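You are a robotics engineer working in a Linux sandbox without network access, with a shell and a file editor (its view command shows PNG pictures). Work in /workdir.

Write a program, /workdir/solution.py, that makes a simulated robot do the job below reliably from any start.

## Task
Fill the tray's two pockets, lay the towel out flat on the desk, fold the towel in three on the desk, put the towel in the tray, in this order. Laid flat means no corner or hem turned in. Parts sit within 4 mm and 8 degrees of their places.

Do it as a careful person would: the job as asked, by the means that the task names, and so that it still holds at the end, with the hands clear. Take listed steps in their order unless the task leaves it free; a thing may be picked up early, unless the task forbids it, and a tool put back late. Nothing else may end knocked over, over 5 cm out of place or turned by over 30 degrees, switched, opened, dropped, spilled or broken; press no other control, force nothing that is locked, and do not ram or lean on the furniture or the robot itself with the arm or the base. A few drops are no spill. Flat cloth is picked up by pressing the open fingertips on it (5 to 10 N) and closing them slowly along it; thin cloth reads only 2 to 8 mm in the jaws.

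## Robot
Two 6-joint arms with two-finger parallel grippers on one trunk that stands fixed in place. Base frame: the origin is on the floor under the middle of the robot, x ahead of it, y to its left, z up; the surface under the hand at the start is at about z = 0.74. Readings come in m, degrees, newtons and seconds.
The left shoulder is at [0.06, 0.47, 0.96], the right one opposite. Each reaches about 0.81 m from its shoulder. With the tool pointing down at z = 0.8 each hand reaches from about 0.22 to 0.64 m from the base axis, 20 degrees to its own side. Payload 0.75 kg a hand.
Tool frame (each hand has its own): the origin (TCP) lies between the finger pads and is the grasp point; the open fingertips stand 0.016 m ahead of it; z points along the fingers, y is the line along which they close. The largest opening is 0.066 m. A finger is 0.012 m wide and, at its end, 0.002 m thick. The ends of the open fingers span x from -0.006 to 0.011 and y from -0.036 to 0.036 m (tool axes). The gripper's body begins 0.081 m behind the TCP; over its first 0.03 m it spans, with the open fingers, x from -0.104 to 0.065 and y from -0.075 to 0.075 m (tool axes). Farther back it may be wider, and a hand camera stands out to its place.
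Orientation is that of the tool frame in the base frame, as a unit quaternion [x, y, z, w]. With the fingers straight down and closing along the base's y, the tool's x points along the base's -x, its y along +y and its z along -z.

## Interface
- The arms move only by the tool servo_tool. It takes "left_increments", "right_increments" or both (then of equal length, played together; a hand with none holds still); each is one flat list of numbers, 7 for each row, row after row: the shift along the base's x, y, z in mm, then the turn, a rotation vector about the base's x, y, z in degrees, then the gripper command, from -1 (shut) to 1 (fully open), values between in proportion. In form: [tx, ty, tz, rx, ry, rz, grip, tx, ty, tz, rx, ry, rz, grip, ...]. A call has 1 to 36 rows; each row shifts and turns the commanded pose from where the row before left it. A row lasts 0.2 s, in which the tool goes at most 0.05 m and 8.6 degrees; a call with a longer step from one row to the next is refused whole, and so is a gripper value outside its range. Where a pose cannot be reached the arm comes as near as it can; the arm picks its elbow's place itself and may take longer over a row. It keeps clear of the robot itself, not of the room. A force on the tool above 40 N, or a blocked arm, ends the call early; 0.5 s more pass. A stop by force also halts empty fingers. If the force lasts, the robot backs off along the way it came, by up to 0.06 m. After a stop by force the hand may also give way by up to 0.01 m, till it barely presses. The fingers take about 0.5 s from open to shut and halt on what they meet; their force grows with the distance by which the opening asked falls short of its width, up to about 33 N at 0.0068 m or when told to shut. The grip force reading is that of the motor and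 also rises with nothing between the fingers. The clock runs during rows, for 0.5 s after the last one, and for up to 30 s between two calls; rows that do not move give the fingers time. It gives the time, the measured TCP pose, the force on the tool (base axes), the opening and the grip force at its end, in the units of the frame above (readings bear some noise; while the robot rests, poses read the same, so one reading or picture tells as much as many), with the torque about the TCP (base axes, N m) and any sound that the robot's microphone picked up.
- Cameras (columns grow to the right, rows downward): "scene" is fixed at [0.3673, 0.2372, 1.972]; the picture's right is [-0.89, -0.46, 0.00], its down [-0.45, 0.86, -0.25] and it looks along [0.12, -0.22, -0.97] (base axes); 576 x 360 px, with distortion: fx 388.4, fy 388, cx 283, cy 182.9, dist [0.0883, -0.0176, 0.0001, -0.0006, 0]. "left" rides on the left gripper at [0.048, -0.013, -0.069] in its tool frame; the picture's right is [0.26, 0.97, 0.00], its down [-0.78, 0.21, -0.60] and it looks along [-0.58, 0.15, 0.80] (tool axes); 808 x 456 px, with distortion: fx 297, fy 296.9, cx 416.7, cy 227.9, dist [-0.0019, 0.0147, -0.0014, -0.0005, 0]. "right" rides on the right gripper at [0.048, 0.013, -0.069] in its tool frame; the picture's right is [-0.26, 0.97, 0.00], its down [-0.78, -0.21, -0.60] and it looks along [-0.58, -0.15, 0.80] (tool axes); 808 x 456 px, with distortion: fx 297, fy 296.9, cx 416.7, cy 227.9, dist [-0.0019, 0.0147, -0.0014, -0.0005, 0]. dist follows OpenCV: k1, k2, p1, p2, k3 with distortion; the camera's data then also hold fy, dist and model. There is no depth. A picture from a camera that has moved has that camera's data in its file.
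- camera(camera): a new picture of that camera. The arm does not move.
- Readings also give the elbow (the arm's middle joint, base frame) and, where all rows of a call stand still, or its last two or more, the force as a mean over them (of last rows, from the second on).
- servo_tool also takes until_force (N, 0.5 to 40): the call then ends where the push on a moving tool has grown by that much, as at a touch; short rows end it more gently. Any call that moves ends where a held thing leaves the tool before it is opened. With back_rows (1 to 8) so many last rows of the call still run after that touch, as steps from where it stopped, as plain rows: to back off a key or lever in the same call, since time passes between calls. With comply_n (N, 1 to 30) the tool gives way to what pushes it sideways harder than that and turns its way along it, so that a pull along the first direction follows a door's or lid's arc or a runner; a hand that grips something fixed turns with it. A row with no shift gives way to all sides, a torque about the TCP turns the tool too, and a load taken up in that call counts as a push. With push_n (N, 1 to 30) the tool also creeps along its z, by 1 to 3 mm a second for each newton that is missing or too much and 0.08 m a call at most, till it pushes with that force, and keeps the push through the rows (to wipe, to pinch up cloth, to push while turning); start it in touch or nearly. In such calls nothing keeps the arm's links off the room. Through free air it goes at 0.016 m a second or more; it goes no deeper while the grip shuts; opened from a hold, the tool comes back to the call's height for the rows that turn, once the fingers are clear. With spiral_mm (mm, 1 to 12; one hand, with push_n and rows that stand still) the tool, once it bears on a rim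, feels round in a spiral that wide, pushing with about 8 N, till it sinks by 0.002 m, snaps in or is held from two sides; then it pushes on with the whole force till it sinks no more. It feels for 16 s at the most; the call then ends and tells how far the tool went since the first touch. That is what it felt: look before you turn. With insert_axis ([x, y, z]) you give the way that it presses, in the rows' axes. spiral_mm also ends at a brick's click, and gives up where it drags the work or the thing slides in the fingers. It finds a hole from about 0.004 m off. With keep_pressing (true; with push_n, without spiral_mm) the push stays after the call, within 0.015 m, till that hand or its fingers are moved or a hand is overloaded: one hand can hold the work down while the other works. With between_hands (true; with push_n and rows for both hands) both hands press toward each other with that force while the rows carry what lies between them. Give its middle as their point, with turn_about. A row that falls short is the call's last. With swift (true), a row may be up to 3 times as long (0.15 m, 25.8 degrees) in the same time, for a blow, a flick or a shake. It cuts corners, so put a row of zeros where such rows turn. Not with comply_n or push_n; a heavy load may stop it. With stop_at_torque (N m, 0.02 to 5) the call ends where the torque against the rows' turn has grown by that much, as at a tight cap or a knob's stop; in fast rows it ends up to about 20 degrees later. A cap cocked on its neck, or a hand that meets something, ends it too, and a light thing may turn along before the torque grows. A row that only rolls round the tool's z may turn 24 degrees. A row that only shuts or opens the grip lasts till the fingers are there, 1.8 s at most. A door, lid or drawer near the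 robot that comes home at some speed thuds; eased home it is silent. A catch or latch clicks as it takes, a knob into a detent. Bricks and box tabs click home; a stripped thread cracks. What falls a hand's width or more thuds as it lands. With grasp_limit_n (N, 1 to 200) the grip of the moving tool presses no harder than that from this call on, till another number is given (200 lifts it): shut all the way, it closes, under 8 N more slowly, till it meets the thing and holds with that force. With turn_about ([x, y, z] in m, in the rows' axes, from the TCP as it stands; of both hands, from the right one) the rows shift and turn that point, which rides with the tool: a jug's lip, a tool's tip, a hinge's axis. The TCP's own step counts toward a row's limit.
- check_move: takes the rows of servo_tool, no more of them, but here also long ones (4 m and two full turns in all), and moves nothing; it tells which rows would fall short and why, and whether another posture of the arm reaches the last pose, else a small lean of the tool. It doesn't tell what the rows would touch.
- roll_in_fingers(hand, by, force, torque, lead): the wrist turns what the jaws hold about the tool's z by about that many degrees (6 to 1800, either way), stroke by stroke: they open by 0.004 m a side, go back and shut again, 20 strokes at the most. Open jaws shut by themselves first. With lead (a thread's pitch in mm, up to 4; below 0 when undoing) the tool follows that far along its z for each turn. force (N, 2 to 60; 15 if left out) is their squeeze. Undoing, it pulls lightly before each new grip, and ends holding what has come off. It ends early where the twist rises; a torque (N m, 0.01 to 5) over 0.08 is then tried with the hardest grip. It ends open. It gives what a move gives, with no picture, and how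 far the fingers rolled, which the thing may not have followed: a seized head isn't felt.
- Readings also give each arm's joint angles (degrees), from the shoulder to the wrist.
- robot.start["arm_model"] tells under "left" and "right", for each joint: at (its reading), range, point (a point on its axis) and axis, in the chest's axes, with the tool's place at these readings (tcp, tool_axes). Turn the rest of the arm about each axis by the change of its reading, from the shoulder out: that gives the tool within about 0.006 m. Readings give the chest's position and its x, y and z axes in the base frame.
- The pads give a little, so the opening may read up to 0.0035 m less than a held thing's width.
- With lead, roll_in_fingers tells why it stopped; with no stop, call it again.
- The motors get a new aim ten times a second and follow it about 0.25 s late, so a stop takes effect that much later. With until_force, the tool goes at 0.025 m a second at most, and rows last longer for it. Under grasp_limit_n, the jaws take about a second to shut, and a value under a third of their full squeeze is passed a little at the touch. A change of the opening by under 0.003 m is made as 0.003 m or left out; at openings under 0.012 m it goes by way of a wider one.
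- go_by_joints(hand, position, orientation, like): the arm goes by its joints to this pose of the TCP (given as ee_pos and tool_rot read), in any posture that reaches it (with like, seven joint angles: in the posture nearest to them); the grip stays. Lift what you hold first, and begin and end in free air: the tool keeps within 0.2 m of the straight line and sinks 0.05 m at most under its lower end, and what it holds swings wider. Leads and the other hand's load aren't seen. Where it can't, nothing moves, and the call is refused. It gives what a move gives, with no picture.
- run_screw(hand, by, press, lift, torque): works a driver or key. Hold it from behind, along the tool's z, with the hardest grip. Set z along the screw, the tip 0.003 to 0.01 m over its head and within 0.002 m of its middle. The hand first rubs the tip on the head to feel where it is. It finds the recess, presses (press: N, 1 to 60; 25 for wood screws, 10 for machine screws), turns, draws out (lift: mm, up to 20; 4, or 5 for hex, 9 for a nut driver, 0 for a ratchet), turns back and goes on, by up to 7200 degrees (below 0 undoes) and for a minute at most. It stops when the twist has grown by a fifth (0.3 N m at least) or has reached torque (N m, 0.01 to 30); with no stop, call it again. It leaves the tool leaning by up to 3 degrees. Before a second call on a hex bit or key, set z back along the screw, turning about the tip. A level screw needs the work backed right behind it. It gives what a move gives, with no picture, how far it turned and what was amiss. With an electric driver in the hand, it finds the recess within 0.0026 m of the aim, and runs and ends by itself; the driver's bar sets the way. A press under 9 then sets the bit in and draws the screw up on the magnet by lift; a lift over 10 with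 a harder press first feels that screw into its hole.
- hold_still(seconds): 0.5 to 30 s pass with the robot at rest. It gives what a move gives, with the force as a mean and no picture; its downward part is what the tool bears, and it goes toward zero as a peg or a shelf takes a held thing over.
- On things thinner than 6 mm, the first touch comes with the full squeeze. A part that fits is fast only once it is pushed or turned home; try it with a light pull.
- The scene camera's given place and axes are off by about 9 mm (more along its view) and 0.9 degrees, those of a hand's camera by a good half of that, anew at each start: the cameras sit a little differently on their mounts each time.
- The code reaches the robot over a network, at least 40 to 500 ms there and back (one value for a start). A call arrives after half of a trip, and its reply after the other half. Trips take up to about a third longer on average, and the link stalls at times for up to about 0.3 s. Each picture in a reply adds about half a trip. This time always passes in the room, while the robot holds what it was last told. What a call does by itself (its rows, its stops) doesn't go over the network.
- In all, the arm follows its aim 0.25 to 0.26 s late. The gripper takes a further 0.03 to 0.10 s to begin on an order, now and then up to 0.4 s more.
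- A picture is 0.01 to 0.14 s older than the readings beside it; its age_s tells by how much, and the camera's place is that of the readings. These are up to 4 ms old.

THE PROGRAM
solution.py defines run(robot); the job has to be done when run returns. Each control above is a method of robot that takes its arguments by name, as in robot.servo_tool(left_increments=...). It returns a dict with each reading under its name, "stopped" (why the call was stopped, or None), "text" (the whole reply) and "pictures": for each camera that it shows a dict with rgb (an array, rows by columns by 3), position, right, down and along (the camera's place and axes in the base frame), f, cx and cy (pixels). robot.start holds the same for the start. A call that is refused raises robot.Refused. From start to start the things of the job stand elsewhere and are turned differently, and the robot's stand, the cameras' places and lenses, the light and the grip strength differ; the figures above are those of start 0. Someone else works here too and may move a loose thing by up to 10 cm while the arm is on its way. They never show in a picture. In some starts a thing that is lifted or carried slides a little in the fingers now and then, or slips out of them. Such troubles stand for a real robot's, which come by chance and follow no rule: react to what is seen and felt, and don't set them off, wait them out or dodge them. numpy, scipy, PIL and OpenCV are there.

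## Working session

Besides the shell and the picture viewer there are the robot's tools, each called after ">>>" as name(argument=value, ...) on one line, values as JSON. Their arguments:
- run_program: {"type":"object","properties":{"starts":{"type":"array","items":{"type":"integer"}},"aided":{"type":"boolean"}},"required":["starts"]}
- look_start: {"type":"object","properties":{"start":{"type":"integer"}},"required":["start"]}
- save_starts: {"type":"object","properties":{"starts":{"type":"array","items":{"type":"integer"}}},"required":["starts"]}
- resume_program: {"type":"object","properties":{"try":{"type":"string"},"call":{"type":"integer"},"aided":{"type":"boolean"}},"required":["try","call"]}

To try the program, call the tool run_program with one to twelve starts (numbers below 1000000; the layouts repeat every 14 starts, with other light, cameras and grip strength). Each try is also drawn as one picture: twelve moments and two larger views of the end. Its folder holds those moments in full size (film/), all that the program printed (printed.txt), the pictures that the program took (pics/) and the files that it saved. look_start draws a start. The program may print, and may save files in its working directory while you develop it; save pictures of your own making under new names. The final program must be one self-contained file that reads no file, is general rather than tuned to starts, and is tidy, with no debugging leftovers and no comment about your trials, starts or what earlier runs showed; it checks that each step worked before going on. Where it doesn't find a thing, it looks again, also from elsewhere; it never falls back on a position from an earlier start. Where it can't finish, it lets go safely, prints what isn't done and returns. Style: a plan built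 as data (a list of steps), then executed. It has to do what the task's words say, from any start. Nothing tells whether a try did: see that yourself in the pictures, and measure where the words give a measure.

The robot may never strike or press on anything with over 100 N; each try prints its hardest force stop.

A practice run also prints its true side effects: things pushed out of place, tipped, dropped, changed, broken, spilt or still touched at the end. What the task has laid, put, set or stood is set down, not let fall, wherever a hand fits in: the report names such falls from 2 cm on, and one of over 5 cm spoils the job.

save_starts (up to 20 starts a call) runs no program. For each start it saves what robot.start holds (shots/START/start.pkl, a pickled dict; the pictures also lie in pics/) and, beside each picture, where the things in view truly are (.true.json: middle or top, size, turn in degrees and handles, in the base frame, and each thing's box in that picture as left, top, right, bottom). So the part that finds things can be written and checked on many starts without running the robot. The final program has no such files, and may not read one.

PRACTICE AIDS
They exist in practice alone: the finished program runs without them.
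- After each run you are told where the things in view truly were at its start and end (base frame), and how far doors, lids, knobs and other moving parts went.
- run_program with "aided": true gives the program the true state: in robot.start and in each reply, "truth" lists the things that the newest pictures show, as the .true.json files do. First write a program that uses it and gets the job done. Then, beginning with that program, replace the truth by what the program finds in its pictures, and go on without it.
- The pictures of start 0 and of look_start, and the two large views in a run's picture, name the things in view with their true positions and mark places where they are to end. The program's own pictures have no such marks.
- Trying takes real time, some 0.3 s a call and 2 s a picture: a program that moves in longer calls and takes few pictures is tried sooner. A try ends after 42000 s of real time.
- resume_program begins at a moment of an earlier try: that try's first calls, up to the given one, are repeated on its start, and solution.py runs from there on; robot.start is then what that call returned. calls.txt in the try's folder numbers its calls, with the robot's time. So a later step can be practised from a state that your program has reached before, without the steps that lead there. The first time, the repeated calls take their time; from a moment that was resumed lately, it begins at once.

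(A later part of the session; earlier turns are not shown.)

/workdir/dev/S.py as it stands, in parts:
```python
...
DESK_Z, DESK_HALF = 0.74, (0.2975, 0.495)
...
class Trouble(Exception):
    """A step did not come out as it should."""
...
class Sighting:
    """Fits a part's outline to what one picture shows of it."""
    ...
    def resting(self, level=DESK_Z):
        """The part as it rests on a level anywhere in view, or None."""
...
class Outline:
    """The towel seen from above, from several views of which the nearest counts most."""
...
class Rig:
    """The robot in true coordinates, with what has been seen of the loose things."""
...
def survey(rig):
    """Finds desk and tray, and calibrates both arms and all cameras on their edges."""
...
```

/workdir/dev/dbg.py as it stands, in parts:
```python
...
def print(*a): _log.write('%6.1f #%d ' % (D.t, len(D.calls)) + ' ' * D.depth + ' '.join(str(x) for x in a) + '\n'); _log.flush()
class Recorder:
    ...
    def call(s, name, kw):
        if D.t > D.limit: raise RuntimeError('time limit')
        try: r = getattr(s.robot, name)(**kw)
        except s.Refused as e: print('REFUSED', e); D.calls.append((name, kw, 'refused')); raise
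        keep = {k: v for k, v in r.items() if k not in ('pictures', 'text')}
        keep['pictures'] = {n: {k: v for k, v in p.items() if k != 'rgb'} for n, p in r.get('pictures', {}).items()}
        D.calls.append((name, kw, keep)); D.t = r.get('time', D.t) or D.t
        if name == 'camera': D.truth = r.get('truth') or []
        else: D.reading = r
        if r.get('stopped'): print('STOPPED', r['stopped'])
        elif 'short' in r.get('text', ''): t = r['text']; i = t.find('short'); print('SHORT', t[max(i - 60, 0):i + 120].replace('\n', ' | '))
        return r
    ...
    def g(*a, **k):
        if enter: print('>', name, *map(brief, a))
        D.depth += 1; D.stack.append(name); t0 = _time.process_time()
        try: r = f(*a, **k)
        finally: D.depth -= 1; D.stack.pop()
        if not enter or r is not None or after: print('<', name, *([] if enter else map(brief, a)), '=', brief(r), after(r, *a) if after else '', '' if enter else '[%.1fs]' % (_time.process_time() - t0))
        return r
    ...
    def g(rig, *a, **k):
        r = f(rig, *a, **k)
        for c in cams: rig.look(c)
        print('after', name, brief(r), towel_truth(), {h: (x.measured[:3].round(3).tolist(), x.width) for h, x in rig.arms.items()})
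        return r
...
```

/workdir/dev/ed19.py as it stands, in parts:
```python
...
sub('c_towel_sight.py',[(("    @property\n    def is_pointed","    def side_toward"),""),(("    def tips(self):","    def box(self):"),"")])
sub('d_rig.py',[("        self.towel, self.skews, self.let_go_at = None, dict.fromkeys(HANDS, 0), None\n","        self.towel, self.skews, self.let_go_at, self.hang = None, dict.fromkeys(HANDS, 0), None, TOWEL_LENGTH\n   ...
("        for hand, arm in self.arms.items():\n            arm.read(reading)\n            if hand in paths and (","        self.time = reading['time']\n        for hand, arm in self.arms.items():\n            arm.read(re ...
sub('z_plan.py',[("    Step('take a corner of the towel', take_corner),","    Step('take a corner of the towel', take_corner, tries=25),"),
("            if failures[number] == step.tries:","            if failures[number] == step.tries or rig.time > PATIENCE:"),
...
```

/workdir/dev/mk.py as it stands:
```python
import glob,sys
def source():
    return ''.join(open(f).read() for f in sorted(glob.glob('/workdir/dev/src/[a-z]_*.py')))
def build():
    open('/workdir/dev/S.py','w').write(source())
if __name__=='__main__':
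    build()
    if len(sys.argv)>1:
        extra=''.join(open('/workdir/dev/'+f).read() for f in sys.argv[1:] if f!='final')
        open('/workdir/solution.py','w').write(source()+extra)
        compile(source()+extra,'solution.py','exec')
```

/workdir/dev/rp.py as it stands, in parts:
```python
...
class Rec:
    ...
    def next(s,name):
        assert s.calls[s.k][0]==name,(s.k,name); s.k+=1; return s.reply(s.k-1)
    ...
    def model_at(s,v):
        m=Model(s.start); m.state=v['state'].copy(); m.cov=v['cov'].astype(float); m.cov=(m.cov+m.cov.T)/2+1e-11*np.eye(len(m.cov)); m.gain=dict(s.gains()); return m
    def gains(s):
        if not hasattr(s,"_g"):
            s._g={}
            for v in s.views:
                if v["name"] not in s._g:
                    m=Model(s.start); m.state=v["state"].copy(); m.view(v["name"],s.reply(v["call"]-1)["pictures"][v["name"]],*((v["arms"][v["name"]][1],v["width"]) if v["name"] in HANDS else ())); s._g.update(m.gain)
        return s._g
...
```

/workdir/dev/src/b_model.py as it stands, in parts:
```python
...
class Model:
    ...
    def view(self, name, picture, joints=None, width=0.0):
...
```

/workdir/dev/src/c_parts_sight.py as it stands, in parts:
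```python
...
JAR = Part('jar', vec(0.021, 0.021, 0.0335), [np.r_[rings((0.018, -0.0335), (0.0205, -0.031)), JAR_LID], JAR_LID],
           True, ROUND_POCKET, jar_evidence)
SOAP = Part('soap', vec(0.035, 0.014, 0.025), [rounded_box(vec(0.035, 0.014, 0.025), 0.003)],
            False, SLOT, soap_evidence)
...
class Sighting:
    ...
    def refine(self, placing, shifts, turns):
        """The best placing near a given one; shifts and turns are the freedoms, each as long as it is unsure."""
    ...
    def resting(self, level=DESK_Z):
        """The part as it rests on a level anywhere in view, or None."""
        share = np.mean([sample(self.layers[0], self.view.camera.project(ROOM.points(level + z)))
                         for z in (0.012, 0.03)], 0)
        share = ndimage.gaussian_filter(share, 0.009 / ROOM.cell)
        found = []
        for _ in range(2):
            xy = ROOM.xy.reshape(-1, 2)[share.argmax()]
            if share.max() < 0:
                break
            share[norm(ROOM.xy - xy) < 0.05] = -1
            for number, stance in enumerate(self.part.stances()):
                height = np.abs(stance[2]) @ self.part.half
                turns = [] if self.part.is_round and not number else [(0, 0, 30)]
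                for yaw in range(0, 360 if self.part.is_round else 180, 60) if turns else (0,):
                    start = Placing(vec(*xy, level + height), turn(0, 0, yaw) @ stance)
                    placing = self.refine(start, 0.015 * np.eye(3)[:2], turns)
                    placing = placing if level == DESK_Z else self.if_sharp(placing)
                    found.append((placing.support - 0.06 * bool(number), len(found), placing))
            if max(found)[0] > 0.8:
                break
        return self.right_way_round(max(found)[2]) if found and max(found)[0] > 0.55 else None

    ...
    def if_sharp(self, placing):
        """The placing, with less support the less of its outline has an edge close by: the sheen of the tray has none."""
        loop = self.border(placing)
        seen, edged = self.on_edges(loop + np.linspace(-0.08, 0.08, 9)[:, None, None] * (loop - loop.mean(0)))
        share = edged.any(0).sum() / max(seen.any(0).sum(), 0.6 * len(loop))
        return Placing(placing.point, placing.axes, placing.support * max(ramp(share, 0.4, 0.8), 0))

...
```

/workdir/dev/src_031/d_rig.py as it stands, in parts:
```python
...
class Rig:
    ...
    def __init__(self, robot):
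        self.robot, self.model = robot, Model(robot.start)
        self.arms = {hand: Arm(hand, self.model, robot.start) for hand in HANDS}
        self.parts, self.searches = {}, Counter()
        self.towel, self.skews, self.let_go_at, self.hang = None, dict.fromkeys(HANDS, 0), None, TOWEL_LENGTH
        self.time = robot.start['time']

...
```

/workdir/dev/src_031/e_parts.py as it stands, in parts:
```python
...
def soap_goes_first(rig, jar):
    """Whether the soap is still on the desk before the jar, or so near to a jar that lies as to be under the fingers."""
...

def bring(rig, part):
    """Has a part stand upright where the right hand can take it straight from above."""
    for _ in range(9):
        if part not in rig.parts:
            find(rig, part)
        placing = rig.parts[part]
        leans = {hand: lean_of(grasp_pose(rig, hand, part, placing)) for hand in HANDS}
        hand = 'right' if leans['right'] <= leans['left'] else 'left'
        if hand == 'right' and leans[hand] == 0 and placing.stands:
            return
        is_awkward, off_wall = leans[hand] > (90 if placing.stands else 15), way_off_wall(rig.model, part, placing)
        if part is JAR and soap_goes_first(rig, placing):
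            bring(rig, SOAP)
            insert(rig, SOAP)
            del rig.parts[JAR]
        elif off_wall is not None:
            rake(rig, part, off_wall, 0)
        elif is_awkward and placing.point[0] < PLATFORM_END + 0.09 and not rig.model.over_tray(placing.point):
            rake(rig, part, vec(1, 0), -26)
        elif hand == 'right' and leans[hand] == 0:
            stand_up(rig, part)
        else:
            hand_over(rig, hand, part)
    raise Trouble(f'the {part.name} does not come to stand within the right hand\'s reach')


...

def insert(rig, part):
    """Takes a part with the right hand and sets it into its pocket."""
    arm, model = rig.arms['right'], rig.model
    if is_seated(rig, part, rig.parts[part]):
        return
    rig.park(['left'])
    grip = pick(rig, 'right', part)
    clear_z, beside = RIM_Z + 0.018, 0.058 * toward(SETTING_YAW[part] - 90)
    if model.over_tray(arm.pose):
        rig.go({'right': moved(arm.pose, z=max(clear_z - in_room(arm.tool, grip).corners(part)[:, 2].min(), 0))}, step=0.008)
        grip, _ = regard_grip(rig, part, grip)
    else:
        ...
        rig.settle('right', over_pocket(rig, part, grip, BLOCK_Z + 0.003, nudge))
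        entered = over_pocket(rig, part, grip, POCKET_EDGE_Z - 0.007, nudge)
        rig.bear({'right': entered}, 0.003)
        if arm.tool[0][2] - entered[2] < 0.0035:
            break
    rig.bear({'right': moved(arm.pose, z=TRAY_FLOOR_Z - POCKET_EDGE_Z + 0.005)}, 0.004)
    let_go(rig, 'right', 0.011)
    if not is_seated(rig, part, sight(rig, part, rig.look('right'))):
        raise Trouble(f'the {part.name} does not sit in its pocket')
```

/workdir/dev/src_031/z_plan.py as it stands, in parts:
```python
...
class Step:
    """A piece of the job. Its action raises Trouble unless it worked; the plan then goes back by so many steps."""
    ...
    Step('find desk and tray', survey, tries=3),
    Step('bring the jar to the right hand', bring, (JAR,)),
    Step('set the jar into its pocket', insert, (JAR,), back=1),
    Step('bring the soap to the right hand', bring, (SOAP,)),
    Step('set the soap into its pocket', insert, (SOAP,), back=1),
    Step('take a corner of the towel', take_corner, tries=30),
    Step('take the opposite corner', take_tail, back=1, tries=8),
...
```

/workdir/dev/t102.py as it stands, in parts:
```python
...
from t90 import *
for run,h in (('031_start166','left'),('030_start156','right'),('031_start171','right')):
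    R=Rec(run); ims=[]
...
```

```bash
cd /workdir && python3 - <<'E'
import sys; sys.path.insert(0,'dev'); from sub import sub
sub('c_parts_sight.py',[('''                    placing = self.refine(start, 0.015 * np.eye(3)[:2], turns)
                    placing = placing if level == DESK_Z else self.if_sharp(placing)
''','''                    placing = self.if_sharp(self.refine(start, 0.015 * np.eye(3)[:2], turns))
'''),('if found and max(found)[0] > 0.55','if found and max(found)[0] > 0.5'),
('the sheen of the tray has none."""','a sheen on the wood has none."""'),
('max(seen.any(0).sum(), 0.6 * len(loop))','max(seen.any(0).sum(), 0.4 * len(loop))')])
sub('d_rig.py',[('self.parts, self.searches = {}, Counter()','self.parts, self.order, self.searches = {}, [JAR, SOAP], Counter()')])
sub('e_parts.py',[('''def bring(rig, part):
    """Has a part stand upright where the right hand can take it straight from above."""
    for _ in range(9):
''','''def bring(rig, number):
    """Has the part whose turn it is stand upright where the right hand can take it straight from above."""
    for _ in range(9):
        part = rig.order[number]
'''),('''        if part is JAR and soap_goes_first(rig, placing):
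            bring(rig, SOAP)
            insert(rig, SOAP)
            del rig.parts[JAR]
''','''        if part is JAR and number == 0 and soap_goes_first(rig, placing):
            rig.order.reverse()
'''),('''def insert(rig, part):
    """Takes a part with the right hand and sets it into its pocket."""
    arm, model = rig.arms['right'], rig.model
''','''def insert(rig, number):
    """Takes the part whose turn it is with the right hand and sets it into its pocket."""
    part, arm, model = rig.order[number], rig.arms['right'], rig.model
'''),('''        raise Trouble(f'the {part.name} does not sit in its pocket')''','''        raise Trouble(f'the {part.name} does not sit in its pocket')
    rig.parts = {seated: rig.parts[seated] for seated in rig.order[:number + 1]}''')])
sub('z_plan.py',[('''    Step('bring the jar to the right hand', bring, (JAR,)),
    Step('set the jar into its pocket', insert, (JAR,), back=1),
    Step('bring the soap to the right hand', bring, (SOAP,)),
    Step('set the soap into its pocket', insert, (SOAP,), back=1),
''','''    Step('bring the first of jar and soap to the right hand', bring, (0,), tries=10),
    Step('fill the first pocket', insert, (0,), back=1, tries=8),
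    Step('bring the second of jar and soap to the right hand', bring, (1,), tries=10),
    Step('fill the second pocket', insert, (1,), back=1, tries=8),
''')])
E
grep -n "rig.parts" dev/src/g_towel.py dev/src/d_rig.py; grep -n "def notice_others" -A8 dev/src/e_parts.py
```

```text
dev/src/d_rig.py:218:    for part, placing in (*rig.parts.items(), *placings):
34:def notice_others(rig, part, view):
35-    """Notes where the other part stands on the desk, so that the hands keep off it."""
36-    for other in {JAR, SOAP} - {part}:
37-        if other not in rig.parts or not rig.model.over_tray(rig.parts[other].point):
38-            placing = Sighting(other, view, rig.model).resting()
39-            if placing is not None and not rig.model.over_tray(placing.point, 0.03):
40-                rig.parts[other] = placing
41-
42-
```

```bash
cd /workdir && cat dev/src/c_towel_sight.py; sed -n 1,260p dev/src/g_towel.py
```

```text
# ---------------------------------------------------------------- seeing the towel

TOWEL_LENGTH, TOWEL_WIDTH, CLOTH = 0.415, 0.277, 0.006
MAP = Grid((0.13, -0.56), (0.9, 0.56), 0.002)
NEAR, FAR = -1, 1


@dataclass
class Corner:
    """A tip of the outline, the two sides that run from it, and how far it falls short of their crossing."""
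    point: np.ndarray
    inward: np.ndarray
    sides: np.ndarray
    bluntness: float

    @property
    def angle(self):
        return abs(wrap(heading(self.sides[0]) - heading(self.sides[1])))

    @property
    def is_clean(self):
        return abs(self.angle - 90) < 11 and self.bluntness < 0.0105

    def side_toward(self, point):
        return self.sides[np.argmax(self.sides @ (point - self.point))]


class Outline:
    """The towel seen from above, from several views of which the nearest counts most."""

    def __init__(self, model, views, z=DESK_Z + CLOTH / 2):
        self.views, self.z = views, z
        points, votes = MAP.points(z), 0.0
        for view in views:
            vote = np.round(sample(towel_evidence(view) * (1 - view.hidden), view.camera.project(points)))
            weight = (view.camera.place[2] - z) / norm(points - view.camera.place) ** 3
            votes = votes + weight * np.where(vote < 0, -3, vote)
        votes[~model.on_desk(MAP.xy, -0.005)] = -1
        seen = ndimage.binary_opening(votes > 0, np.ones((2, 2)))
        unseen, nearest = ndimage.distance_transform_edt(~seen & (votes >= 0), return_indices=True)
        patches = ndimage.label(seen[tuple(nearest)])[0]
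        self.mask = ndimage.binary_fill_holes(patches == 1 + np.argmax(np.bincount(patches[seen], minlength=2)[1:]))
        self.area = self.mask.sum() * MAP.cell ** 2
        self.rim = np.zeros((0, 2))
        if np.sum(seen & self.mask) > 250:
            cells = max(cv2.findContours(self.mask.astype(np.uint8), cv2.RETR_EXTERNAL, cv2.CHAIN_APPROX_NONE)[0], key=len)
            loop = MAP.low + MAP.cell * ndimage.gaussian_filter1d(cells[:, 0, ::-1].astype(float), 1, axis=0, mode='wrap')
            length = np.r_[0, np.cumsum(norm(np.diff(loop, axis=0)))]
            self.rim = np.transpose([np.interp(np.arange(0, length[-1], MAP.cell), length, values) for values in loop.T])
            self.centre = MAP.xy[self.mask].mean(0)
            self.guesswork = MAP.cell * MAP.value(unseen, self.rim).max()

    @property
    def found(self):
        return len(self.rim) > 0

    def corner(self, merit):
        """The corner at that point of the rim which has the highest merit."""
        rim = np.roll(self.rim, -np.argmax(merit), axis=0)
        runs = np.array([rim.take(sense * np.arange(12, 44), axis=0, mode='wrap') for sense in (1, -1)])
        sides = unit(runs[:, 16:].mean(1) - runs[:, :16].mean(1))
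        normals = sides[:, ::-1] * vec(-1, 1)
        crossing = np.linalg.lstsq(normals, np.sum(normals * runs.mean(1), 1), rcond=None)[0]
        return Corner(rim[0], unit(runs[:, :12].mean((0, 1)) - rim[0]), sides, norm(rim - crossing).min())

    def tips(self, merit, apart):
        """The corners at all points of the rim that have the highest merit within some distance, the best first."""
        peaks = np.flatnonzero(merit == ndimage.maximum_filter1d(merit, 2 * round(apart / MAP.cell) + 1, mode='wrap'))
        return [self.corner(np.arange(len(merit)) == peak) for peak in peaks[np.argsort(-merit[peaks])]]

    def box(self):
        """The four corners by end (NEAR or FAR) and hand."""
        ahead = toward(wrap(cv2.minAreaRect(self.rim.astype(np.float32))[2], 90))
        return {end: {hand: self.corner(self.rim @ (end * ahead + SIDE[hand] * across(ahead))) for hand in HANDS}
                for end in (NEAR, FAR)}

    def measures(self):
        """The lengths of both sides and of both ends, and how far the rim strays from the box's four lines."""
        box = self.box()
        loop = np.array([box[end][hand].point for end, hand in ((NEAR, 'left'), (FAR, 'left'), (FAR, 'right'), (NEAR, 'right'))])
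        edges = np.roll(loop, -1, axis=0) - loop
        offsets = np.sum((self.rim[:, None] - loop) * unit(edges)[:, ::-1] * vec(-1, 1), -1)
        return norm(edges)[::2], norm(edges)[1::2], np.abs(offsets).min(1).max()

    def short_end(self):
        """The middle of the narrow end that lies more to the right and ahead, and the way inward from there."""
        middle, size, angle = cv2.minAreaRect(self.rim.astype(np.float32))
        along = toward(angle + 90 * (size[1] > size[0]))
        inward = along * np.sign(along @ toward(135))
        return middle - max(size) / 2 * inward, inward

    def is_oblong(self, lengths, widths, strays):
        """Whether it is a straight-sided oblong with measures in the given ranges."""
        length, width, stray = self.measures()
        return stray < strays and all(low < value < high for values, (low, high) in ((length, lengths), (width, widths))
                                      for value in values)

    @property
    def is_flat(self):
        return (self.is_oblong(TOWEL_LENGTH + vec(-0.015, 0.013), TOWEL_WIDTH + vec(-0.0155, 0.012), 0.0115)
                and all(corner.is_clean for end in self.box().values() for corner in end.values()))

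    def upper_flap(self, y):
        """Of two flaps that point at the robot on both sides of y, the side of that whose hem runs on over the other."""
        columns = np.abs(MAP.ys - y) < 0.09
        front = ndimage.gaussian_filter1d(MAP.xs[self.mask[:, columns].argmax(0)], 1.5)
        deepest = 8 + np.argmax(2 * front[8:-8] - front[:-16] - front[16:])
        notch, run = vec(front[deepest], MAP.ys[columns][deepest]), np.arange(0.008, 0.07, MAP.cell)[:, None]
        lightness = np.log(from_above(self.views[0], MAP, self.z)[0][..., 1] + 10)
        furrows = np.clip(ndimage.gaussian_laplace(lightness, 1.4), -0.015, 0.015)
        furrows *= ndimage.binary_erosion(self.mask, iterations=3)

        def plainest_hem(side):
            return max(MAP.value(furrows, notch + vec(x, 0) + run * toward(-SIDE[side] * angle)).mean()
                       for angle in range(36, 81, 3) for x in np.linspace(-0.008, 0.008, 9))
        return max(HANDS, key=plainest_hem)


# ---------------------------------------------------------------- pinching cloth

DEEPEST_Z, HELD_LOW_Z = DESK_Z - 0.0035, DESK_Z + 0.029
TIP_DEPTH, HEM_DEPTH, HEM_MARGIN = 0.025, 0.035, 0.019
NEAREST_HEM = 0.258
LEAST_CLOTH = 0.0025
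FIRM_PRESS = 13.0
ARM_GIVE = 0.0019  # metres for each newton, with the hand a metre from the shoulder


@dataclass
class Pinch:
    """The open jaws press down in a pose and shut while the hand slides, so that one finger can stay in place."""
    pose: np.ndarray
    opening: float
    slide: np.ndarray
    skew: float


def pinch_at(arm, point, yaw, leeway, z=DESK_Z + CLOTH - 0.001, least=0, opening=OPEN, slide=(0.0, 0.0), roll=0.0):
    """The pinch that shuts on a point with the least lean and the least skew from a yaw; None if out of reach."""
    bearing = bearing_of(arm.hand, point)
    choices = [(abs(skew) / 2 + abs(lean), skew, lean) for skew in range(-leeway, leeway + 1, 5) for lean in range(-32, 33, 2)
               if abs(wrap(yaw - skew - bearing)) < 158 and (lean >= least or not least)]
    for _, skew, lean in sorted(choices):
        taken = bearing + wrap(yaw - skew - bearing)
        pose = leaning((*(point - slide), z), taken, lean, roll * np.sign(np.dot(slide, toward(taken + 90))))
        pose[:3] -= axes_of(pose) @ FINGERTIP
        if arm.reaches(moved(pose, z=-0.0025), opening) and arm.reaches(moved(pose, *slide, 0.035), 0):
            return Pinch(pose, opening, vec(*slide), skew)
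    return None


def tip_pinch(arm, corner, deeper=0.0):
    """Gathers a tip from both sides, with the cloth running ahead of the hand; a narrow tip farther in."""
    depth = TIP_DEPTH + deeper + 0.02 * (corner.angle < 45)
    return pinch_at(arm, corner.point + depth * corner.inward, heading(corner.inward), 45)


def hem_pinch(arm, corner, partner, deeper):
    """Gathers the hem that runs from a corner to its partner: the inner finger stays, the outer one sweeps it in."""
    along = corner.side_toward(partner)
    inward = across(along) * np.sign(across(along) @ corner.inward)
    point = corner.point + HEM_MARGIN * along + (HEM_DEPTH + deeper) * inward
    least = 12 if norm(partner - corner.point) > 0.24 else 22
    pinches = (pinch_at(arm, point, heading(along), 30, least=least, opening=0.05, slide=0.024 * inward, roll=roll)
               for roll in (5, 1))
    return next(filter(None, pinches), None)


def too_near(outline):
    """By how much the near hem lies too close to the robot for a pinch of the usual depth."""
    return max(NEAREST_HEM - min(corner.point[0] for corner in outline.box()[NEAR].values()), 0.0)


def end_pinches(rig, end):
    """A choice of pinches for both hands, at the two corners of an end that is about as wide as the towel."""
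    def choose(outline, _deeper):
        corners = outline.box()[end]
        if not 0.19 < norm(corners['left'].point - corners['right'].point) < TOWEL_WIDTH + 0.03:
            return dict.fromkeys(HANDS)
        deeper = too_near(outline) * (end == NEAR)
        return {hand: hem_pinch(arm, corners[hand], corners[OTHER[hand]].point, deeper) for hand, arm in rig.arms.items()}
    return choose


def overview(rig, z=DESK_Z + CLOTH / 2):
    """Looks down on the towel from both sides, and again from elsewhere until its whole rim has been seen."""
    places = [rig.towel.centre] if rig.towel.found else []
    for place in places + [vec(0.45, 0.0), vec(0.5, 0.3), vec(0.3, 0.0), vec(0.45, -0.3)]:
        x, y = np.clip(place, (0.3, -0.3), (0.45, 0.3))
        rig.travel({hand: arm.reaching(leaning((x, SIDE[hand] * max(SIDE[hand] * y + 0.2, 0.08), 1.05), FACING[hand], 8))
                    for hand, arm in rig.arms.items()}, OPEN)
        rig.towel = Outline(rig.model, [rig.look(name) for name in (*HANDS, 'scene')], z)
        if rig.towel.found and rig.towel.guesswork < 0.012:
            break
    if not rig.towel.found:
        raise Trouble('the towel is not to be seen')
    return rig.towel


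def release(rig, sweeps):
    """Opens the jaws a little and sweeps the gathered cloth out flat, each hand in its own direction."""
    ways = {}
    for hand, direction in sweeps.items():
        pose = rig.arms[hand].pose
        ways[hand] = [Leg(jaw=0.03, rows=2), Leg(moved(pose, *(0.03 * direction), 0.003), rows=3),
                      Leg(moved(pose, *(0.04 * direction), 0.06), rows=2)]
    rig.go(ways)


def press(rig, pinches):
    """Sets the open fingertips lightly on the cloth, and lowers them step by step until they press firmly."""
    rig.bear({hand: [Leg(moved(pinch.pose, z=0.04), pinch.opening), Leg(moved(pinch.pose, z=0.01), rows=2),
                     Leg(pinch.pose, rows=3), Leg()] for hand, pinch in pinches.items()})
    if any(norm(rig.arms[hand].tool[0][:2] - pinch.pose[:2]) > 0.02 for hand, pinch in pinches.items()):
        raise Trouble('a hand does not get to the towel')
    for _ in range(7):
        depths = {}
        for hand in pinches:
            pose, force = rig.arms[hand].pose, rig.arms[hand].force[2]
            wanted = (FIRM_PRESS - force) * ARM_GIVE * norm(pose[:2] - SHOULDER[hand][:2]) ** 2
            depths[hand] = min(wanted, pose[2] + axes_of(pose)[2] @ FINGERTIP - DEEPEST_Z)
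        if max(depths.values()) < 0.0008:
            break
        rig.bear({hand: Leg(moved(rig.arms[hand].pose, z=-depth), rows=2) for hand, depth in depths.items() if depth > 0})


def shut_on_cloth(rig, pinches):
    """Shuts the pressed jaws slowly and lifts them a little; unless all hold a fold, puts it down again."""
    shut = {hand: moved(rig.arms[hand].pose, *pinch.slide) for hand, pinch in pinches.items()}
    rig.skews.update({hand: pinch.skew for hand, pinch in pinches.items()})
    try:
        rig.go({hand: [Leg(pose, 0.0, rows=7), Leg(rows=2), Leg(moved(pose, z=0.045), rows=3)] for hand, pose in shut.items()})
        if all(rig.arms[hand].width > LEAST_CLOTH for hand in pinches):
            return True
    except Halt:
        pass
    rig.go({hand: Leg(moved(pose, z=0.016), rows=2) for hand, pose in shut.items()})
    release(rig, {hand: -unit(pinch.slide) for hand, pinch in pinches.items()})
    return False


def grasp(rig, choose, look, outline=None):
    """Takes the cloth by the pinches that choose finds on an outline, once a close look has borne them out."""
    deeper = 0.0
    for _ in range(4):
        outline = outline or look(rig)
        first = choose(outline, deeper) if outline.found else {None: None}
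        if None in first.values():
            raise Trouble('the towel offers no hold where one is needed')
        rig.travel({hand: rig.arms[hand].reaching(moved(pinch.pose, *(-0.035 * toward(pinch.pose[3])), 0.078))
                    for hand, pinch in first.items()}, OPEN)
        closer = Outline(rig.model, outline.views + [rig.look(hand) for hand in first], outline.z)
        pinches, outline = choose(closer, deeper) if closer.found else {None: None}, None
        if None in pinches.values() or any(norm(pinches[hand].pose[:2] - first[hand].pose[:2]) > 0.03 for hand in first):
            continue
        press(rig, pinches)
        if shut_on_cloth(rig, pinches):
            rig.towel, rig.let_go_at = closer, None
            return pinches
        deeper += 0.01
    raise Trouble('the fingers get no hold of the towel')


def draw(rig, lines, step=0.045, rest=0):
    """Draws held cloth along one line of poses for each hand, then rests for some rows."""
    ways = {hand: [rig.arms[hand].pose] for hand in lines}
    for goals in zip(*lines.values()):
        goals = {hand: rig.arms[hand].reaching(goal) for hand, goal in zip(lines, goals)}
        count = int(np.ceil(max(norm(goals[hand][:3] - way[-1][:3]) for hand, way in ways.items()) / step + 1e-6))
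        for hand, way in ways.items():
            way += [rig.arms[hand].reaching(pose) for pose in np.linspace(way[-1], goals[hand], count + 1)[1:]]
    rig.go({hand: way[1:] + [Leg(rows=rest)] * bool(rest) for hand, way in ways.items()}, step=step + 0.001)


def facing(hand, point, tilt=(0.0, 0.0), twist=0.0):
    """The pose of a hand that faces the other one, but for a twist; it leans in, so that their bodies keep apart."""
    return leaning(point, FACING[hand], 15) + vec(0, 0, 0, twist, *tilt)


def abreast(way, span, twists=(0.0, 0.0)):
    """The lines of both hands for a way of the point between them, given by x, z and the fingers' tilt toward x."""
    return {hand: [facing(hand, (x, SIDE[hand] * span / 2, z), (tilt, 0), twist) for x, z, tilt in way]
            for hand, twist in zip(HANDS, twists)}


def span_of(rig):
    return norm(rig.arms['left'].tool[0] - rig.arms['right'].tool[0])


# ---------------------------------------------------------------- opening the towel

TRAIL_ENDS = {'left': vec(0.68, 0.24), 'right': vec(0.45, 0.1)}
# Along the trail: the share of its way, and how much of the hanging towel has come down on the desk by then.
TRAIL = ((0.0, -0.04), (0.52, 0.06), (0.86, 0.235), (1.0, 0.5))
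CORNER_HANG, FULL_HANG = 0.395, 0.455
SLACK_DIAGONAL, SLACK_WIDTH = 0.385, 0.225
# Where the towel is laid for the flap on either side to come within the opposite hand's reach.
DIAGONAL_Y = {'left': -0.055, 'right': 0.095}
WATCHING = {'left': leaning((0.33, 0.14, 1.05), -90, 25), 'right': leaning((0.3, -0.42, 0.92), 92, 70)}
SHEET = Grid((0.04, -0.17), (0.54, 0.17), 0.002)


def hanging_x(rig):
    """How near to the robot the towel can hang and still be over the desk."""
    return max(rig.model.desk[0, 0] + 0.03, 0.25)


def trail_line(rig, hand):
    return vec(hanging_x(rig) + 0.02, -0.11), TRAIL_ENDS[hand]


def holding(rig, hand, point, course):
    """The pose in which the held cloth runs from the fingers along a course, as far as the wrist can turn."""
    bearing = bearing_of(hand, point)
    return leaning(point, bearing + np.clip(wrap(course - bearing) - rig.skews[hand], -150, 150))


def silhouette(rig, hand):
    """What hangs from a hand, as the other one's camera sees it: rows run downward and columns along x."""
    view = rig.look(OTHER[hand])
    points = rig.arms[hand].tool[0] + vec(0, 0.015, 0) + SHEET.xy @ np.array([(0, 0, -1.0), (1.0, 0, 0)])
    return largest_patch(sample(towel_evidence(view) * (1 - view.hidden), view.camera.project(points)) > 0.5)


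def hoist(rig, hand):
    """Lifts the towel until it hangs free from one hand, which turns on the way while the arm is still bent."""
    top, end = trail_line(rig, hand)
    if rig.arms[hand].pose[2] < 1.1:
        draw(rig, {hand: [holding(rig, hand, (0.38, 0.17 * SIDE[hand], 1.1), heading(top - end))]})
    way = ((*(top + vec(0.03, 0.1 * SIDE[hand])), 1.28), (*top, 1.28))
    draw(rig, {hand: [holding(rig, hand, point, heading(top - end)) for point in way]}, rest=5)


def trail(rig, hand, stages):
    """Lands the hanging towel on a slant, back upward, so that its lowest corner is dragged out behind."""
    top, end = trail_line(rig, hand)
    landing = [(*(top + share * (end - top)), DESK_Z + max(rig.hang - landed, 0.05)) for share, landed in stages]
    draw(rig, {hand: [holding(rig, hand, point, heading(top - end)) for point in landing]})


def drop(rig, hands):
    """Lets go of cloth that is held just above the desk."""
    poses = {hand: rig.arms[hand].pose for hand in hands}
    rig.go({hand: [Leg(jaw=0.045, rows=2), moved(pose, *(-0.002 * pose[4:]), 0.07)] for hand, pose in poses.items()})


def put_down(rig, hand):
    pose = rig.arms[hand].pose
    draw(rig, {hand: [moved(pose, z=min(DESK_Z + 0.05 - pose[2], 0))]})
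    drop(rig, [hand])
    rig.let_go_at = pose[:2]


def lay_aside(rig, hand):
    rig.park([OTHER[hand]])
    hoist(rig, hand)
    trail(rig, hand, TRAIL)
    put_down(rig, hand)


def take_body(rig, hand, outline, aim):
    """Takes the towel well within its rim, as near to a point as the hand gets."""
    depth = ndimage.distance_transform_edt(outline.mask) * MAP.cell
    core = MAP.xy[depth >= min(0.03, depth.max())]
    strain = np.maximum(norm(core - SHOULDER[hand][:2]) - 0.62, 0) + np.maximum(NEAREST_HEM - core[:, 0], 0)
    core = core[np.argsort(norm(core - aim) + 20 * strain)]
    for number, point in enumerate(core[:1200:400]):
        pinch = pinch_at(rig.arms[hand], point, bearing_of(hand, point) + 30 * number, 45, DESK_Z + 0.02, opening=0.05)
        if pinch is not None:
            rig.travel({hand: rig.arms[hand].reaching(moved(pinch.pose, z=0.13))}, OPEN)
            press(rig, {hand: pinch})
            if shut_on_cloth(rig, {hand: pinch}):
                return
    raise Trouble('the fingers get no hold of the towel')
```

```bash
cd /workdir && cat > dev/t107.py <<'E'
import sys; sys.path.insert(0,'dev')
from t90 import *
for run,over in (('031_start166',0),('030_start156',0),('031_start185',0.64),('031_start172',0.6),('031_start170',0.62)):
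    R=Rec(run); g=R.gains(); k={h:max(g[h][0]/over,1) if over else 1 for h in g}; rep=R.reply
    def reply(i):
        r=rep(i)
        for n,p in r.get('pictures',{}).items():
            if 'rgb' in p: p['rgb']=np.clip(p['rgb']*k[n],0,255).astype(np.uint8)
        return r
    R.reply=reply; rig=Rig(R)
    try:
        survey(rig); v=next(v for v in R.views if v['call']>17); m=R.model_at(v)
        print(run,over,rig.model.tray,m.tray,np.abs(rig.model.state-m.state)[:30].max(),rig.model.gain)
        views=[R.view(c,rig.model)[1] for c in (19,20,21)]; o=Outline(rig.model,views); print('  towel area',o.area,o.centre, Sighting(SOAP,views[0],rig.model).resting().support)
    except Exception as e: print(run,over,'FAILED',repr(e))
E
python3 dev/t107.py && python3 dev/mk.py dbg.py x7.py
```

```text
031_start166 0 [ 0.445 -0.339 -0.014] [ 0.445 -0.339 -0.014] 0.033535103646164965 {'scene': array([0.891, 0.908, 0.79 ], dtype=float32), 'left': array([0.686, 0.722, 0.638], dtype=float32), 'right': array([1.026, 1.04 , 0.95 ], dtype=float32)}
  towel area 0.037896 [0.491 0.26 ] 0.9330773450356555
030_start156 0 [ 0.442 -0.332 -0.006] [ 0.442 -0.332 -0.01 ] 0.008325188774295 {'scene': array([0.981, 0.957, 0.817], dtype=float32), 'left': array([0.912, 0.883, 0.769], dtype=float32), 'right': array([0.777, 0.809, 0.725], dtype=float32)}
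  towel area 0.03766 [0.561 0.368] 0.9784366576819407
031_start185 0.64 [ 0.437 -0.337 -0.093] [ 0.436 -0.337  0.058] 0.16184822888124328 {'scene': array([0.622, 0.673, 0.61 ], dtype=float32), 'left': array([0.632, 0.678, 0.608], dtype=float32), 'right': array([0.646, 0.671, 0.601], dtype=float32)}
  towel area 0.039439999999999996 [0.556 0.265] 0.9823321554770318
031_start172 0.6 [ 0.457 -0.337 -0.012] [ 0.455 -0.338  0.008] 0.04090461142703372 {'scene': array([0.551, 0.619, 0.534], dtype=float32), 'left': array([0.604, 0.645, 0.584], dtype=float32), 'right': array([0.623, 0.661, 0.612], dtype=float32)}
  towel area 0.031996 [0.572 0.308] 0.9377802690582959
031_start170 0.62 [ 0.453 -0.345 -0.061] [ 0.452 -0.345 -0.002] 0.07030255730819346 {'scene': array([0.615, 0.656, 0.598], dtype=float32), 'left': array([0.601, 0.681, 0.643], dtype=float32), 'right': array([0.612, 0.644, 0.593], dtype=float32)}
  towel area 0.037736 [0.572 0.357] 0.9853587115666179
```

>>> run_program(starts=[166,171,185,173,174,176,177,178,179,180,181,182], aided=true)

```text
start 166: the program ran to its end; ended at 235 s after 118 calls; force stops 0; side effects: none; picture: runs/032_start166/film.png
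truly, at the start (base frame, m): bath salts jar middle [0.39, 0.45, 0.773], turned 153.0 degrees; wrapped soap middle [0.309, 0.41, 0.765], turned 48.0 degrees; towel middle [0.478, 0.272, 0.758], its own corners [[0.472, 0.342, 0.743], [0.384, 0.241, 0.743], [0.595, 0.148, 0.743], [0.504, 0.384, 0.76]], 32% lying open; desk top [0.499, 0.01, 0.74], turned -90.0 degrees; tray top [0.478, -0.335, 0.745], turned -90.0 degrees; gift tray middle [0.445, -0.335, 0.757], turned -90.0 degrees
truly, at the end (base frame, m): bath salts jar middle [0.284, -0.286, 0.778], turned 86.0 degrees; wrapped soap middle [0.283, -0.373, 0.77], turned -90.0 degrees; towel middle [0.478, 0.272, 0.758], its own corners [[0.472, 0.342, 0.743], [0.384, 0.241, 0.743], [0.595, 0.148, 0.743], [0.504, 0.384, 0.76]], 32% lying open; desk top [0.499, 0.01, 0.74], turned -90.0 degrees; tray top [0.478, -0.335, 0.745], turned -90.0 degrees; gift tray middle [0.445, -0.335, 0.757], turned -90.0 degrees

start 171: the program ran to its end; ended at 307 s after 173 calls; force stops 0; side effects: none; picture: runs/032_start171/film.png
truly, at the start (base frame, m): bath salts jar middle [0.403, 0.402, 0.773], turned -59.0 degrees; wrapped soap middle [0.3, 0.389, 0.765], turned -1.0 degrees; towel middle [0.549, 0.274, 0.759], its own corners [[0.556, 0.348, 0.743], [0.448, 0.266, 0.743], [0.645, 0.129, 0.743], [0.597, 0.386, 0.757]], 33% lying open; desk top [0.499, 0.01, 0.74], turned -90.0 degrees; tray top [0.478, -0.335, 0.745], turned -90.0 degrees; gift tray middle [0.445, -0.335, 0.757], turned -90.0 degrees
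truly, at the end (base frame, m): bath salts jar middle [0.284, -0.288, 0.778], turned -75.0 degrees; wrapped soap middle [0.283, -0.373, 0.77], turned -90.0 degrees; towel middle [0.549, 0.274, 0.759], its own corners [[0.556, 0.348, 0.743], [0.448, 0.266, 0.743], [0.645, 0.129, 0.743], [0.597, 0.386, 0.757]], 33% lying open; desk top [0.499, 0.01, 0.74], turned -90.0 degrees; tray top [0.478, -0.335, 0.745], turned -90.0 degrees; gift tray middle [0.445, -0.335, 0.757], turned -90.0 degrees

start 185: the program ran to its end; ended at 224 s after 146 calls; force stops 0; side effects: none; picture: runs/032_start185/film.png
truly, at the start (base frame, m): bath salts jar middle [0.403, 0.402, 0.773], turned -59.0 degrees; wrapped soap middle [0.3, 0.389, 0.765], turned -1.0 degrees; towel middle [0.549, 0.274, 0.759], its own corners [[0.556, 0.348, 0.743], [0.448, 0.266, 0.743], [0.645, 0.129, 0.743], [0.597, 0.386, 0.757]], 33% lying open; desk top [0.499, 0.01, 0.74], turned -90.0 degrees; tray top [0.478, -0.335, 0.745], turned -90.0 degrees; gift tray middle [0.445, -0.335, 0.757], turned -90.0 degrees
truly, at the end (base frame, m): bath salts jar middle [0.284, -0.288, 0.778], turned -97.0 degrees; wrapped soap middle [0.284, -0.375, 0.77], turned -90.0 degrees; towel middle [0.549, 0.274, 0.759], its own corners [[0.556, 0.348, 0.743], [0.448, 0.266, 0.743], [0.645, 0.129, 0.743], [0.597, 0.386, 0.757]], 33% lying open; desk top [0.499, 0.01, 0.74], turned -90.0 degrees; tray top [0.478, -0.336, 0.745], turned -90.0 degrees; gift tray middle [0.445, -0.336, 0.757], turned -90.0 degrees

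start 173: the program ran to its end; ended at 250 s after 173 calls; force stops 0; side effects: none; picture: runs/032_start173/film.png
truly, at the start (base frame, m): bath salts jar middle [0.365, 0.287, 0.773], turned -162.0 degrees; wrapped soap middle [0.285, 0.41, 0.765], turned 167.0 degrees; towel middle [0.555, 0.273, 0.758], its own corners [[0.51, 0.347, 0.743], [0.471, 0.211, 0.743], [0.709, 0.23, 0.743], [0.507, 0.385, 0.756]], 32% lying open; desk top [0.499, 0.01, 0.74], turned -90.0 degrees; tray top [0.478, -0.335, 0.745], turned -90.0 degrees; gift tray middle [0.445, -0.335, 0.757], turned -90.0 degrees
truly, at the end (base frame, m): bath salts jar middle [0.285, -0.287, 0.778], turned 109.0 degrees; wrapped soap middle [0.399, -0.088, 0.775], turned 177.0 degrees; towel middle [0.555, 0.273, 0.758], its own corners [[0.51, 0.347, 0.743], [0.471, 0.211, 0.743], [0.709, 0.23, 0.743], [0.507, 0.385, 0.756]], 32% lying open; desk top [0.499, 0.01, 0.74], turned -90.0 degrees; tray top [0.478, -0.335, 0.745], turned -90.0 degrees; gift tray middle [0.445, -0.335, 0.757], turned -90.0 degrees

start 174: the program ran to its end; ended at 222 s after 135 calls; force stops 0; side effects: none; picture: runs/032_start174/film.png
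truly, at the start (base frame, m): bath salts jar middle [0.374, 0.338, 0.773], turned -149.0 degrees; wrapped soap middle [0.351, 0.402, 0.765], turned 5.0 degrees; towel middle [0.549, 0.338, 0.759], its own corners [[0.559, 0.407, 0.743], [0.448, 0.333, 0.743], [0.635, 0.192, 0.743], [0.592, 0.441, 0.753]], 32% lying open; desk top [0.499, 0.01, 0.74], turned -90.0 degrees; tray top [0.478, -0.335, 0.745], turned -90.0 degrees; gift tray middle [0.445, -0.335, 0.757], turned -90.0 degrees
truly, at the end (base frame, m): bath salts jar middle [0.284, -0.287, 0.778], turned 166.0 degrees; wrapped soap middle [0.285, -0.374, 0.77], turned -90.0 degrees; towel middle [0.549, 0.338, 0.759], its own corners [[0.559, 0.407, 0.743], [0.448, 0.333, 0.743], [0.635, 0.192, 0.743], [0.592, 0.441, 0.753]], 32% lying open; desk top [0.499, 0.01, 0.74], turned -90.0 degrees; tray top [0.478, -0.335, 0.745], turned -90.0 degrees; gift tray middle [0.445, -0.335, 0.757], turned -90.0 degrees

start 176: the program ran to its end; ended at 179 s after 111 calls; force stops 0; side effects: none; picture: runs/032_start176/film.png
truly, at the start (base frame, m): bath salts jar middle [0.268, 0.32, 0.773], turned 138.0 degrees; wrapped soap middle [0.344, 0.433, 0.765], turned 58.0 degrees; towel middle [0.458, 0.356, 0.758], its own corners [[0.379, 0.374, 0.743], [0.361, 0.32, 0.744], [0.596, 0.259, 0.743], [0.465, 0.484, 0.743]], 33% lying open; desk top [0.449, 0.01, 0.74], turned -90.0 degrees; tray top [0.428, -0.335, 0.745], turned -90.0 degrees; gift tray middle [0.395, -0.335, 0.757], turned -90.0 degrees
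truly, at the end (base frame, m): bath salts jar middle [0.232, -0.289, 0.778], turned 103.0 degrees; wrapped soap middle [0.234, -0.376, 0.77], turned -90.0 degrees; towel middle [0.458, 0.356, 0.758], its own corners [[0.379, 0.374, 0.743], [0.361, 0.32, 0.744], [0.596, 0.259, 0.743], [0.465, 0.484, 0.743]], 33% lying open; desk top [0.449, 0.01, 0.74], turned -90.0 degrees; tray top [0.427, -0.336, 0.745], turned -90.0 degrees; gift tray middle [0.394, -0.336, 0.757], turned -90.0 degrees

start 177: the program ran to its end; ended at 189 s after 108 calls; force stops 0; side effects: none; picture: runs/032_start177/film.png
truly, at the start (base frame, m): bath salts jar middle [0.301, 0.316, 0.773], turned -104.0 degrees; wrapped soap middle [0.394, 0.422, 0.765], turned 32.0 degrees; towel middle [0.533, 0.283, 0.76], its own corners [[0.529, 0.35, 0.743], [0.438, 0.253, 0.743], [0.641, 0.15, 0.743], [0.583, 0.395, 0.754]], 30% lying open; desk top [0.499, 0.01, 0.74], turned -90.0 degrees; tray top [0.478, -0.335, 0.745], turned -90.0 degrees; gift tray middle [0.445, -0.335, 0.757], turned -90.0 degrees
truly, at the end (base frame, m): bath salts jar middle [0.284, -0.288, 0.778], turned -109.0 degrees; wrapped soap middle [0.283, -0.372, 0.77], turned -90.0 degrees; towel middle [0.533, 0.283, 0.76], its own corners [[0.529, 0.35, 0.743], [0.438, 0.253, 0.743], [0.641, 0.15, 0.743], [0.583, 0.395, 0.754]], 30% lying open; desk top [0.499, 0.01, 0.74], turned -90.0 degrees; tray top [0.478, -0.335, 0.745], turned -90.0 degrees; gift tray middle [0.445, -0.335, 0.757], turned -90.0 degrees

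start 178: the program ran to its end; ended at 176 s after 120 calls; force stops 0; side effects: none; picture: runs/032_start178/film.png
truly, at the start (base frame, m): bath salts jar middle [0.319, 0.304, 0.773], turned -172.0 degrees; wrapped soap middle [0.308, 0.41, 0.765], turned 52.0 degrees; towel middle [0.553, 0.315, 0.76], its own corners [[0.515, 0.391, 0.743], [0.467, 0.261, 0.743], [0.699, 0.277, 0.744], [0.489, 0.382, 0.757]], 29% lying open; desk top [0.499, 0.01, 0.74], turned -90.0 degrees; tray top [0.478, -0.335, 0.745], turned -90.0 degrees; gift tray middle [0.445, -0.335, 0.757], turned -90.0 degrees
truly, at the end (base frame, m): bath salts jar middle [0.284, -0.286, 0.778], turned 152.0 degrees; wrapped soap middle [0.284, -0.373, 0.77], turned -90.0 degrees; towel middle [0.553, 0.315, 0.76], its own corners [[0.515, 0.391, 0.743], [0.467, 0.261, 0.743], [0.699, 0.277, 0.744], [0.489, 0.382, 0.757]], 29% lying open; desk top [0.499, 0.01, 0.74], turned -90.0 degrees; tray top [0.477, -0.335, 0.745], turned -90.0 degrees; gift tray middle [0.444, -0.335, 0.757], turned -90.0 degrees

start 179: the program ran to its end; ended at 241 s after 132 calls; force stops 0; side effects: none; picture: runs/032_start179/film.png
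truly, at the start (base frame, m): bath salts jar middle [0.365, 0.293, 0.773], turned -128.0 degrees; wrapped soap middle [0.313, 0.433, 0.765], turned -126.0 degrees; towel middle [0.551, 0.338, 0.759], its own corners [[0.571, 0.421, 0.743], [0.452, 0.333, 0.743], [0.64, 0.188, 0.743], [0.602, 0.444, 0.758]], 34% lying open; desk top [0.499, 0.01, 0.74], turned -90.0 degrees; tray top [0.478, -0.335, 0.745], turned -90.0 degrees; gift tray middle [0.445, -0.335, 0.757], turned -90.0 degrees
truly, at the end (base frame, m): bath salts jar middle [0.283, -0.287, 0.778], turned -174.0 degrees; wrapped soap middle [0.283, -0.373, 0.77], turned 90.0 degrees; towel middle [0.551, 0.338, 0.759], its own corners [[0.571, 0.421, 0.743], [0.452, 0.333, 0.743], [0.64, 0.188, 0.743], [0.602, 0.444, 0.758]], 34% lying open; desk top [0.499, 0.01, 0.74], turned -90.0 degrees; tray top [0.478, -0.335, 0.745], turned -90.0 degrees; gift tray middle [0.445, -0.335, 0.757], turned -90.0 degrees

start 180: the program ran to its end; ended at 201 s after 112 calls; force stops 0; side effects: none; picture: runs/032_start180/film.png
truly, at the start (base frame, m): bath salts jar middle [0.39, 0.45, 0.773], turned 153.0 degrees; wrapped soap middle [0.309, 0.41, 0.765], turned 48.0 degrees; towel middle [0.478, 0.272, 0.758], its own corners [[0.472, 0.342, 0.743], [0.384, 0.241, 0.743], [0.595, 0.148, 0.743], [0.504, 0.384, 0.76]], 32% lying open; desk top [0.499, 0.01, 0.74], turned -90.0 degrees; tray top [0.478, -0.335, 0.745], turned -90.0 degrees; gift tray middle [0.445, -0.335, 0.757], turned -90.0 degrees
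truly, at the end (base frame, m): bath salts jar middle [0.284, -0.286, 0.778], turned 85.0 degrees; wrapped soap middle [0.283, -0.373, 0.77], turned -90.0 degrees; towel middle [0.478, 0.272, 0.758], its own corners [[0.472, 0.342, 0.743], [0.384, 0.241, 0.743], [0.595, 0.148, 0.743], [0.504, 0.384, 0.76]], 32% lying open; desk top [0.499, 0.01, 0.74], turned -90.0 degrees; tray top [0.478, -0.335, 0.745], turned -90.0 degrees; gift tray middle [0.445, -0.335, 0.757], turned -90.0 degrees

start 181: the program ran to its end; ended at 190 s after 112 calls; force stops 0; side effects: none; picture: runs/032_start181/film.png
truly, at the start (base frame, m): bath salts jar middle [0.398, 0.288, 0.773], turned 5.0 degrees; wrapped soap middle [0.344, 0.398, 0.765], turned 31.0 degrees; towel middle [0.648, 0.272, 0.759], its own corners [[0.644, 0.341, 0.743], [0.547, 0.254, 0.743], [0.753, 0.139, 0.743], [0.678, 0.385, 0.743]], 33% lying open; desk top [0.549, -0.04, 0.74], turned -90.0 degrees; tray top [0.528, -0.385, 0.745], turned -90.0 degrees; gift tray middle [0.495, -0.385, 0.757], turned -90.0 degrees
truly, at the end (base frame, m): bath salts jar middle [0.334, -0.338, 0.778], turned -37.0 degrees; wrapped soap middle [0.333, -0.424, 0.77], turned -90.0 degrees; towel middle [0.648, 0.272, 0.759], its own corners [[0.644, 0.341, 0.743], [0.547, 0.254, 0.743], [0.753, 0.139, 0.743], [0.678, 0.385, 0.743]], 33% lying open; desk top [0.549, -0.04, 0.74], turned -90.0 degrees; tray top [0.528, -0.385, 0.745], turned -90.0 degrees; gift tray middle [0.495, -0.385, 0.757], turned -90.0 degrees

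start 182: the program ran to its end; ended at 166 s after 109 calls; force stops 0; side effects: none; picture: runs/032_start182/film.png
truly, at the start (base frame, m): bath salts jar middle [0.303, 0.163, 0.773], turned 178.0 degrees; wrapped soap middle [0.385, 0.344, 0.765], turned -104.0 degrees; towel middle [0.63, 0.278, 0.761], its own corners [[0.619, 0.344, 0.743], [0.543, 0.234, 0.743], [0.751, 0.171, 0.743], [0.646, 0.396, 0.76]], 29% lying open; desk top [0.549, -0.04, 0.74], turned -90.0 degrees; tray top [0.528, -0.385, 0.745], turned -90.0 degrees
truly, at the end (base frame, m): bath salts jar middle [0.335, -0.338, 0.778], turned -135.0 degrees; wrapped soap middle [0.333, -0.424, 0.77], turned -90.0 degrees; towel middle [0.63, 0.278, 0.761], its own corners [[0.619, 0.344, 0.743], [0.543, 0.234, 0.743], [0.751, 0.171, 0.743], [0.646, 0.396, 0.76]], 29% lying open; desk top [0.549, -0.04, 0.74], turned -90.0 degrees; tray top [0.528, -0.385, 0.745], turned -90.0 degrees; gift tray middle [0.495, -0.385, 0.757], turned -90.0 degrees
```

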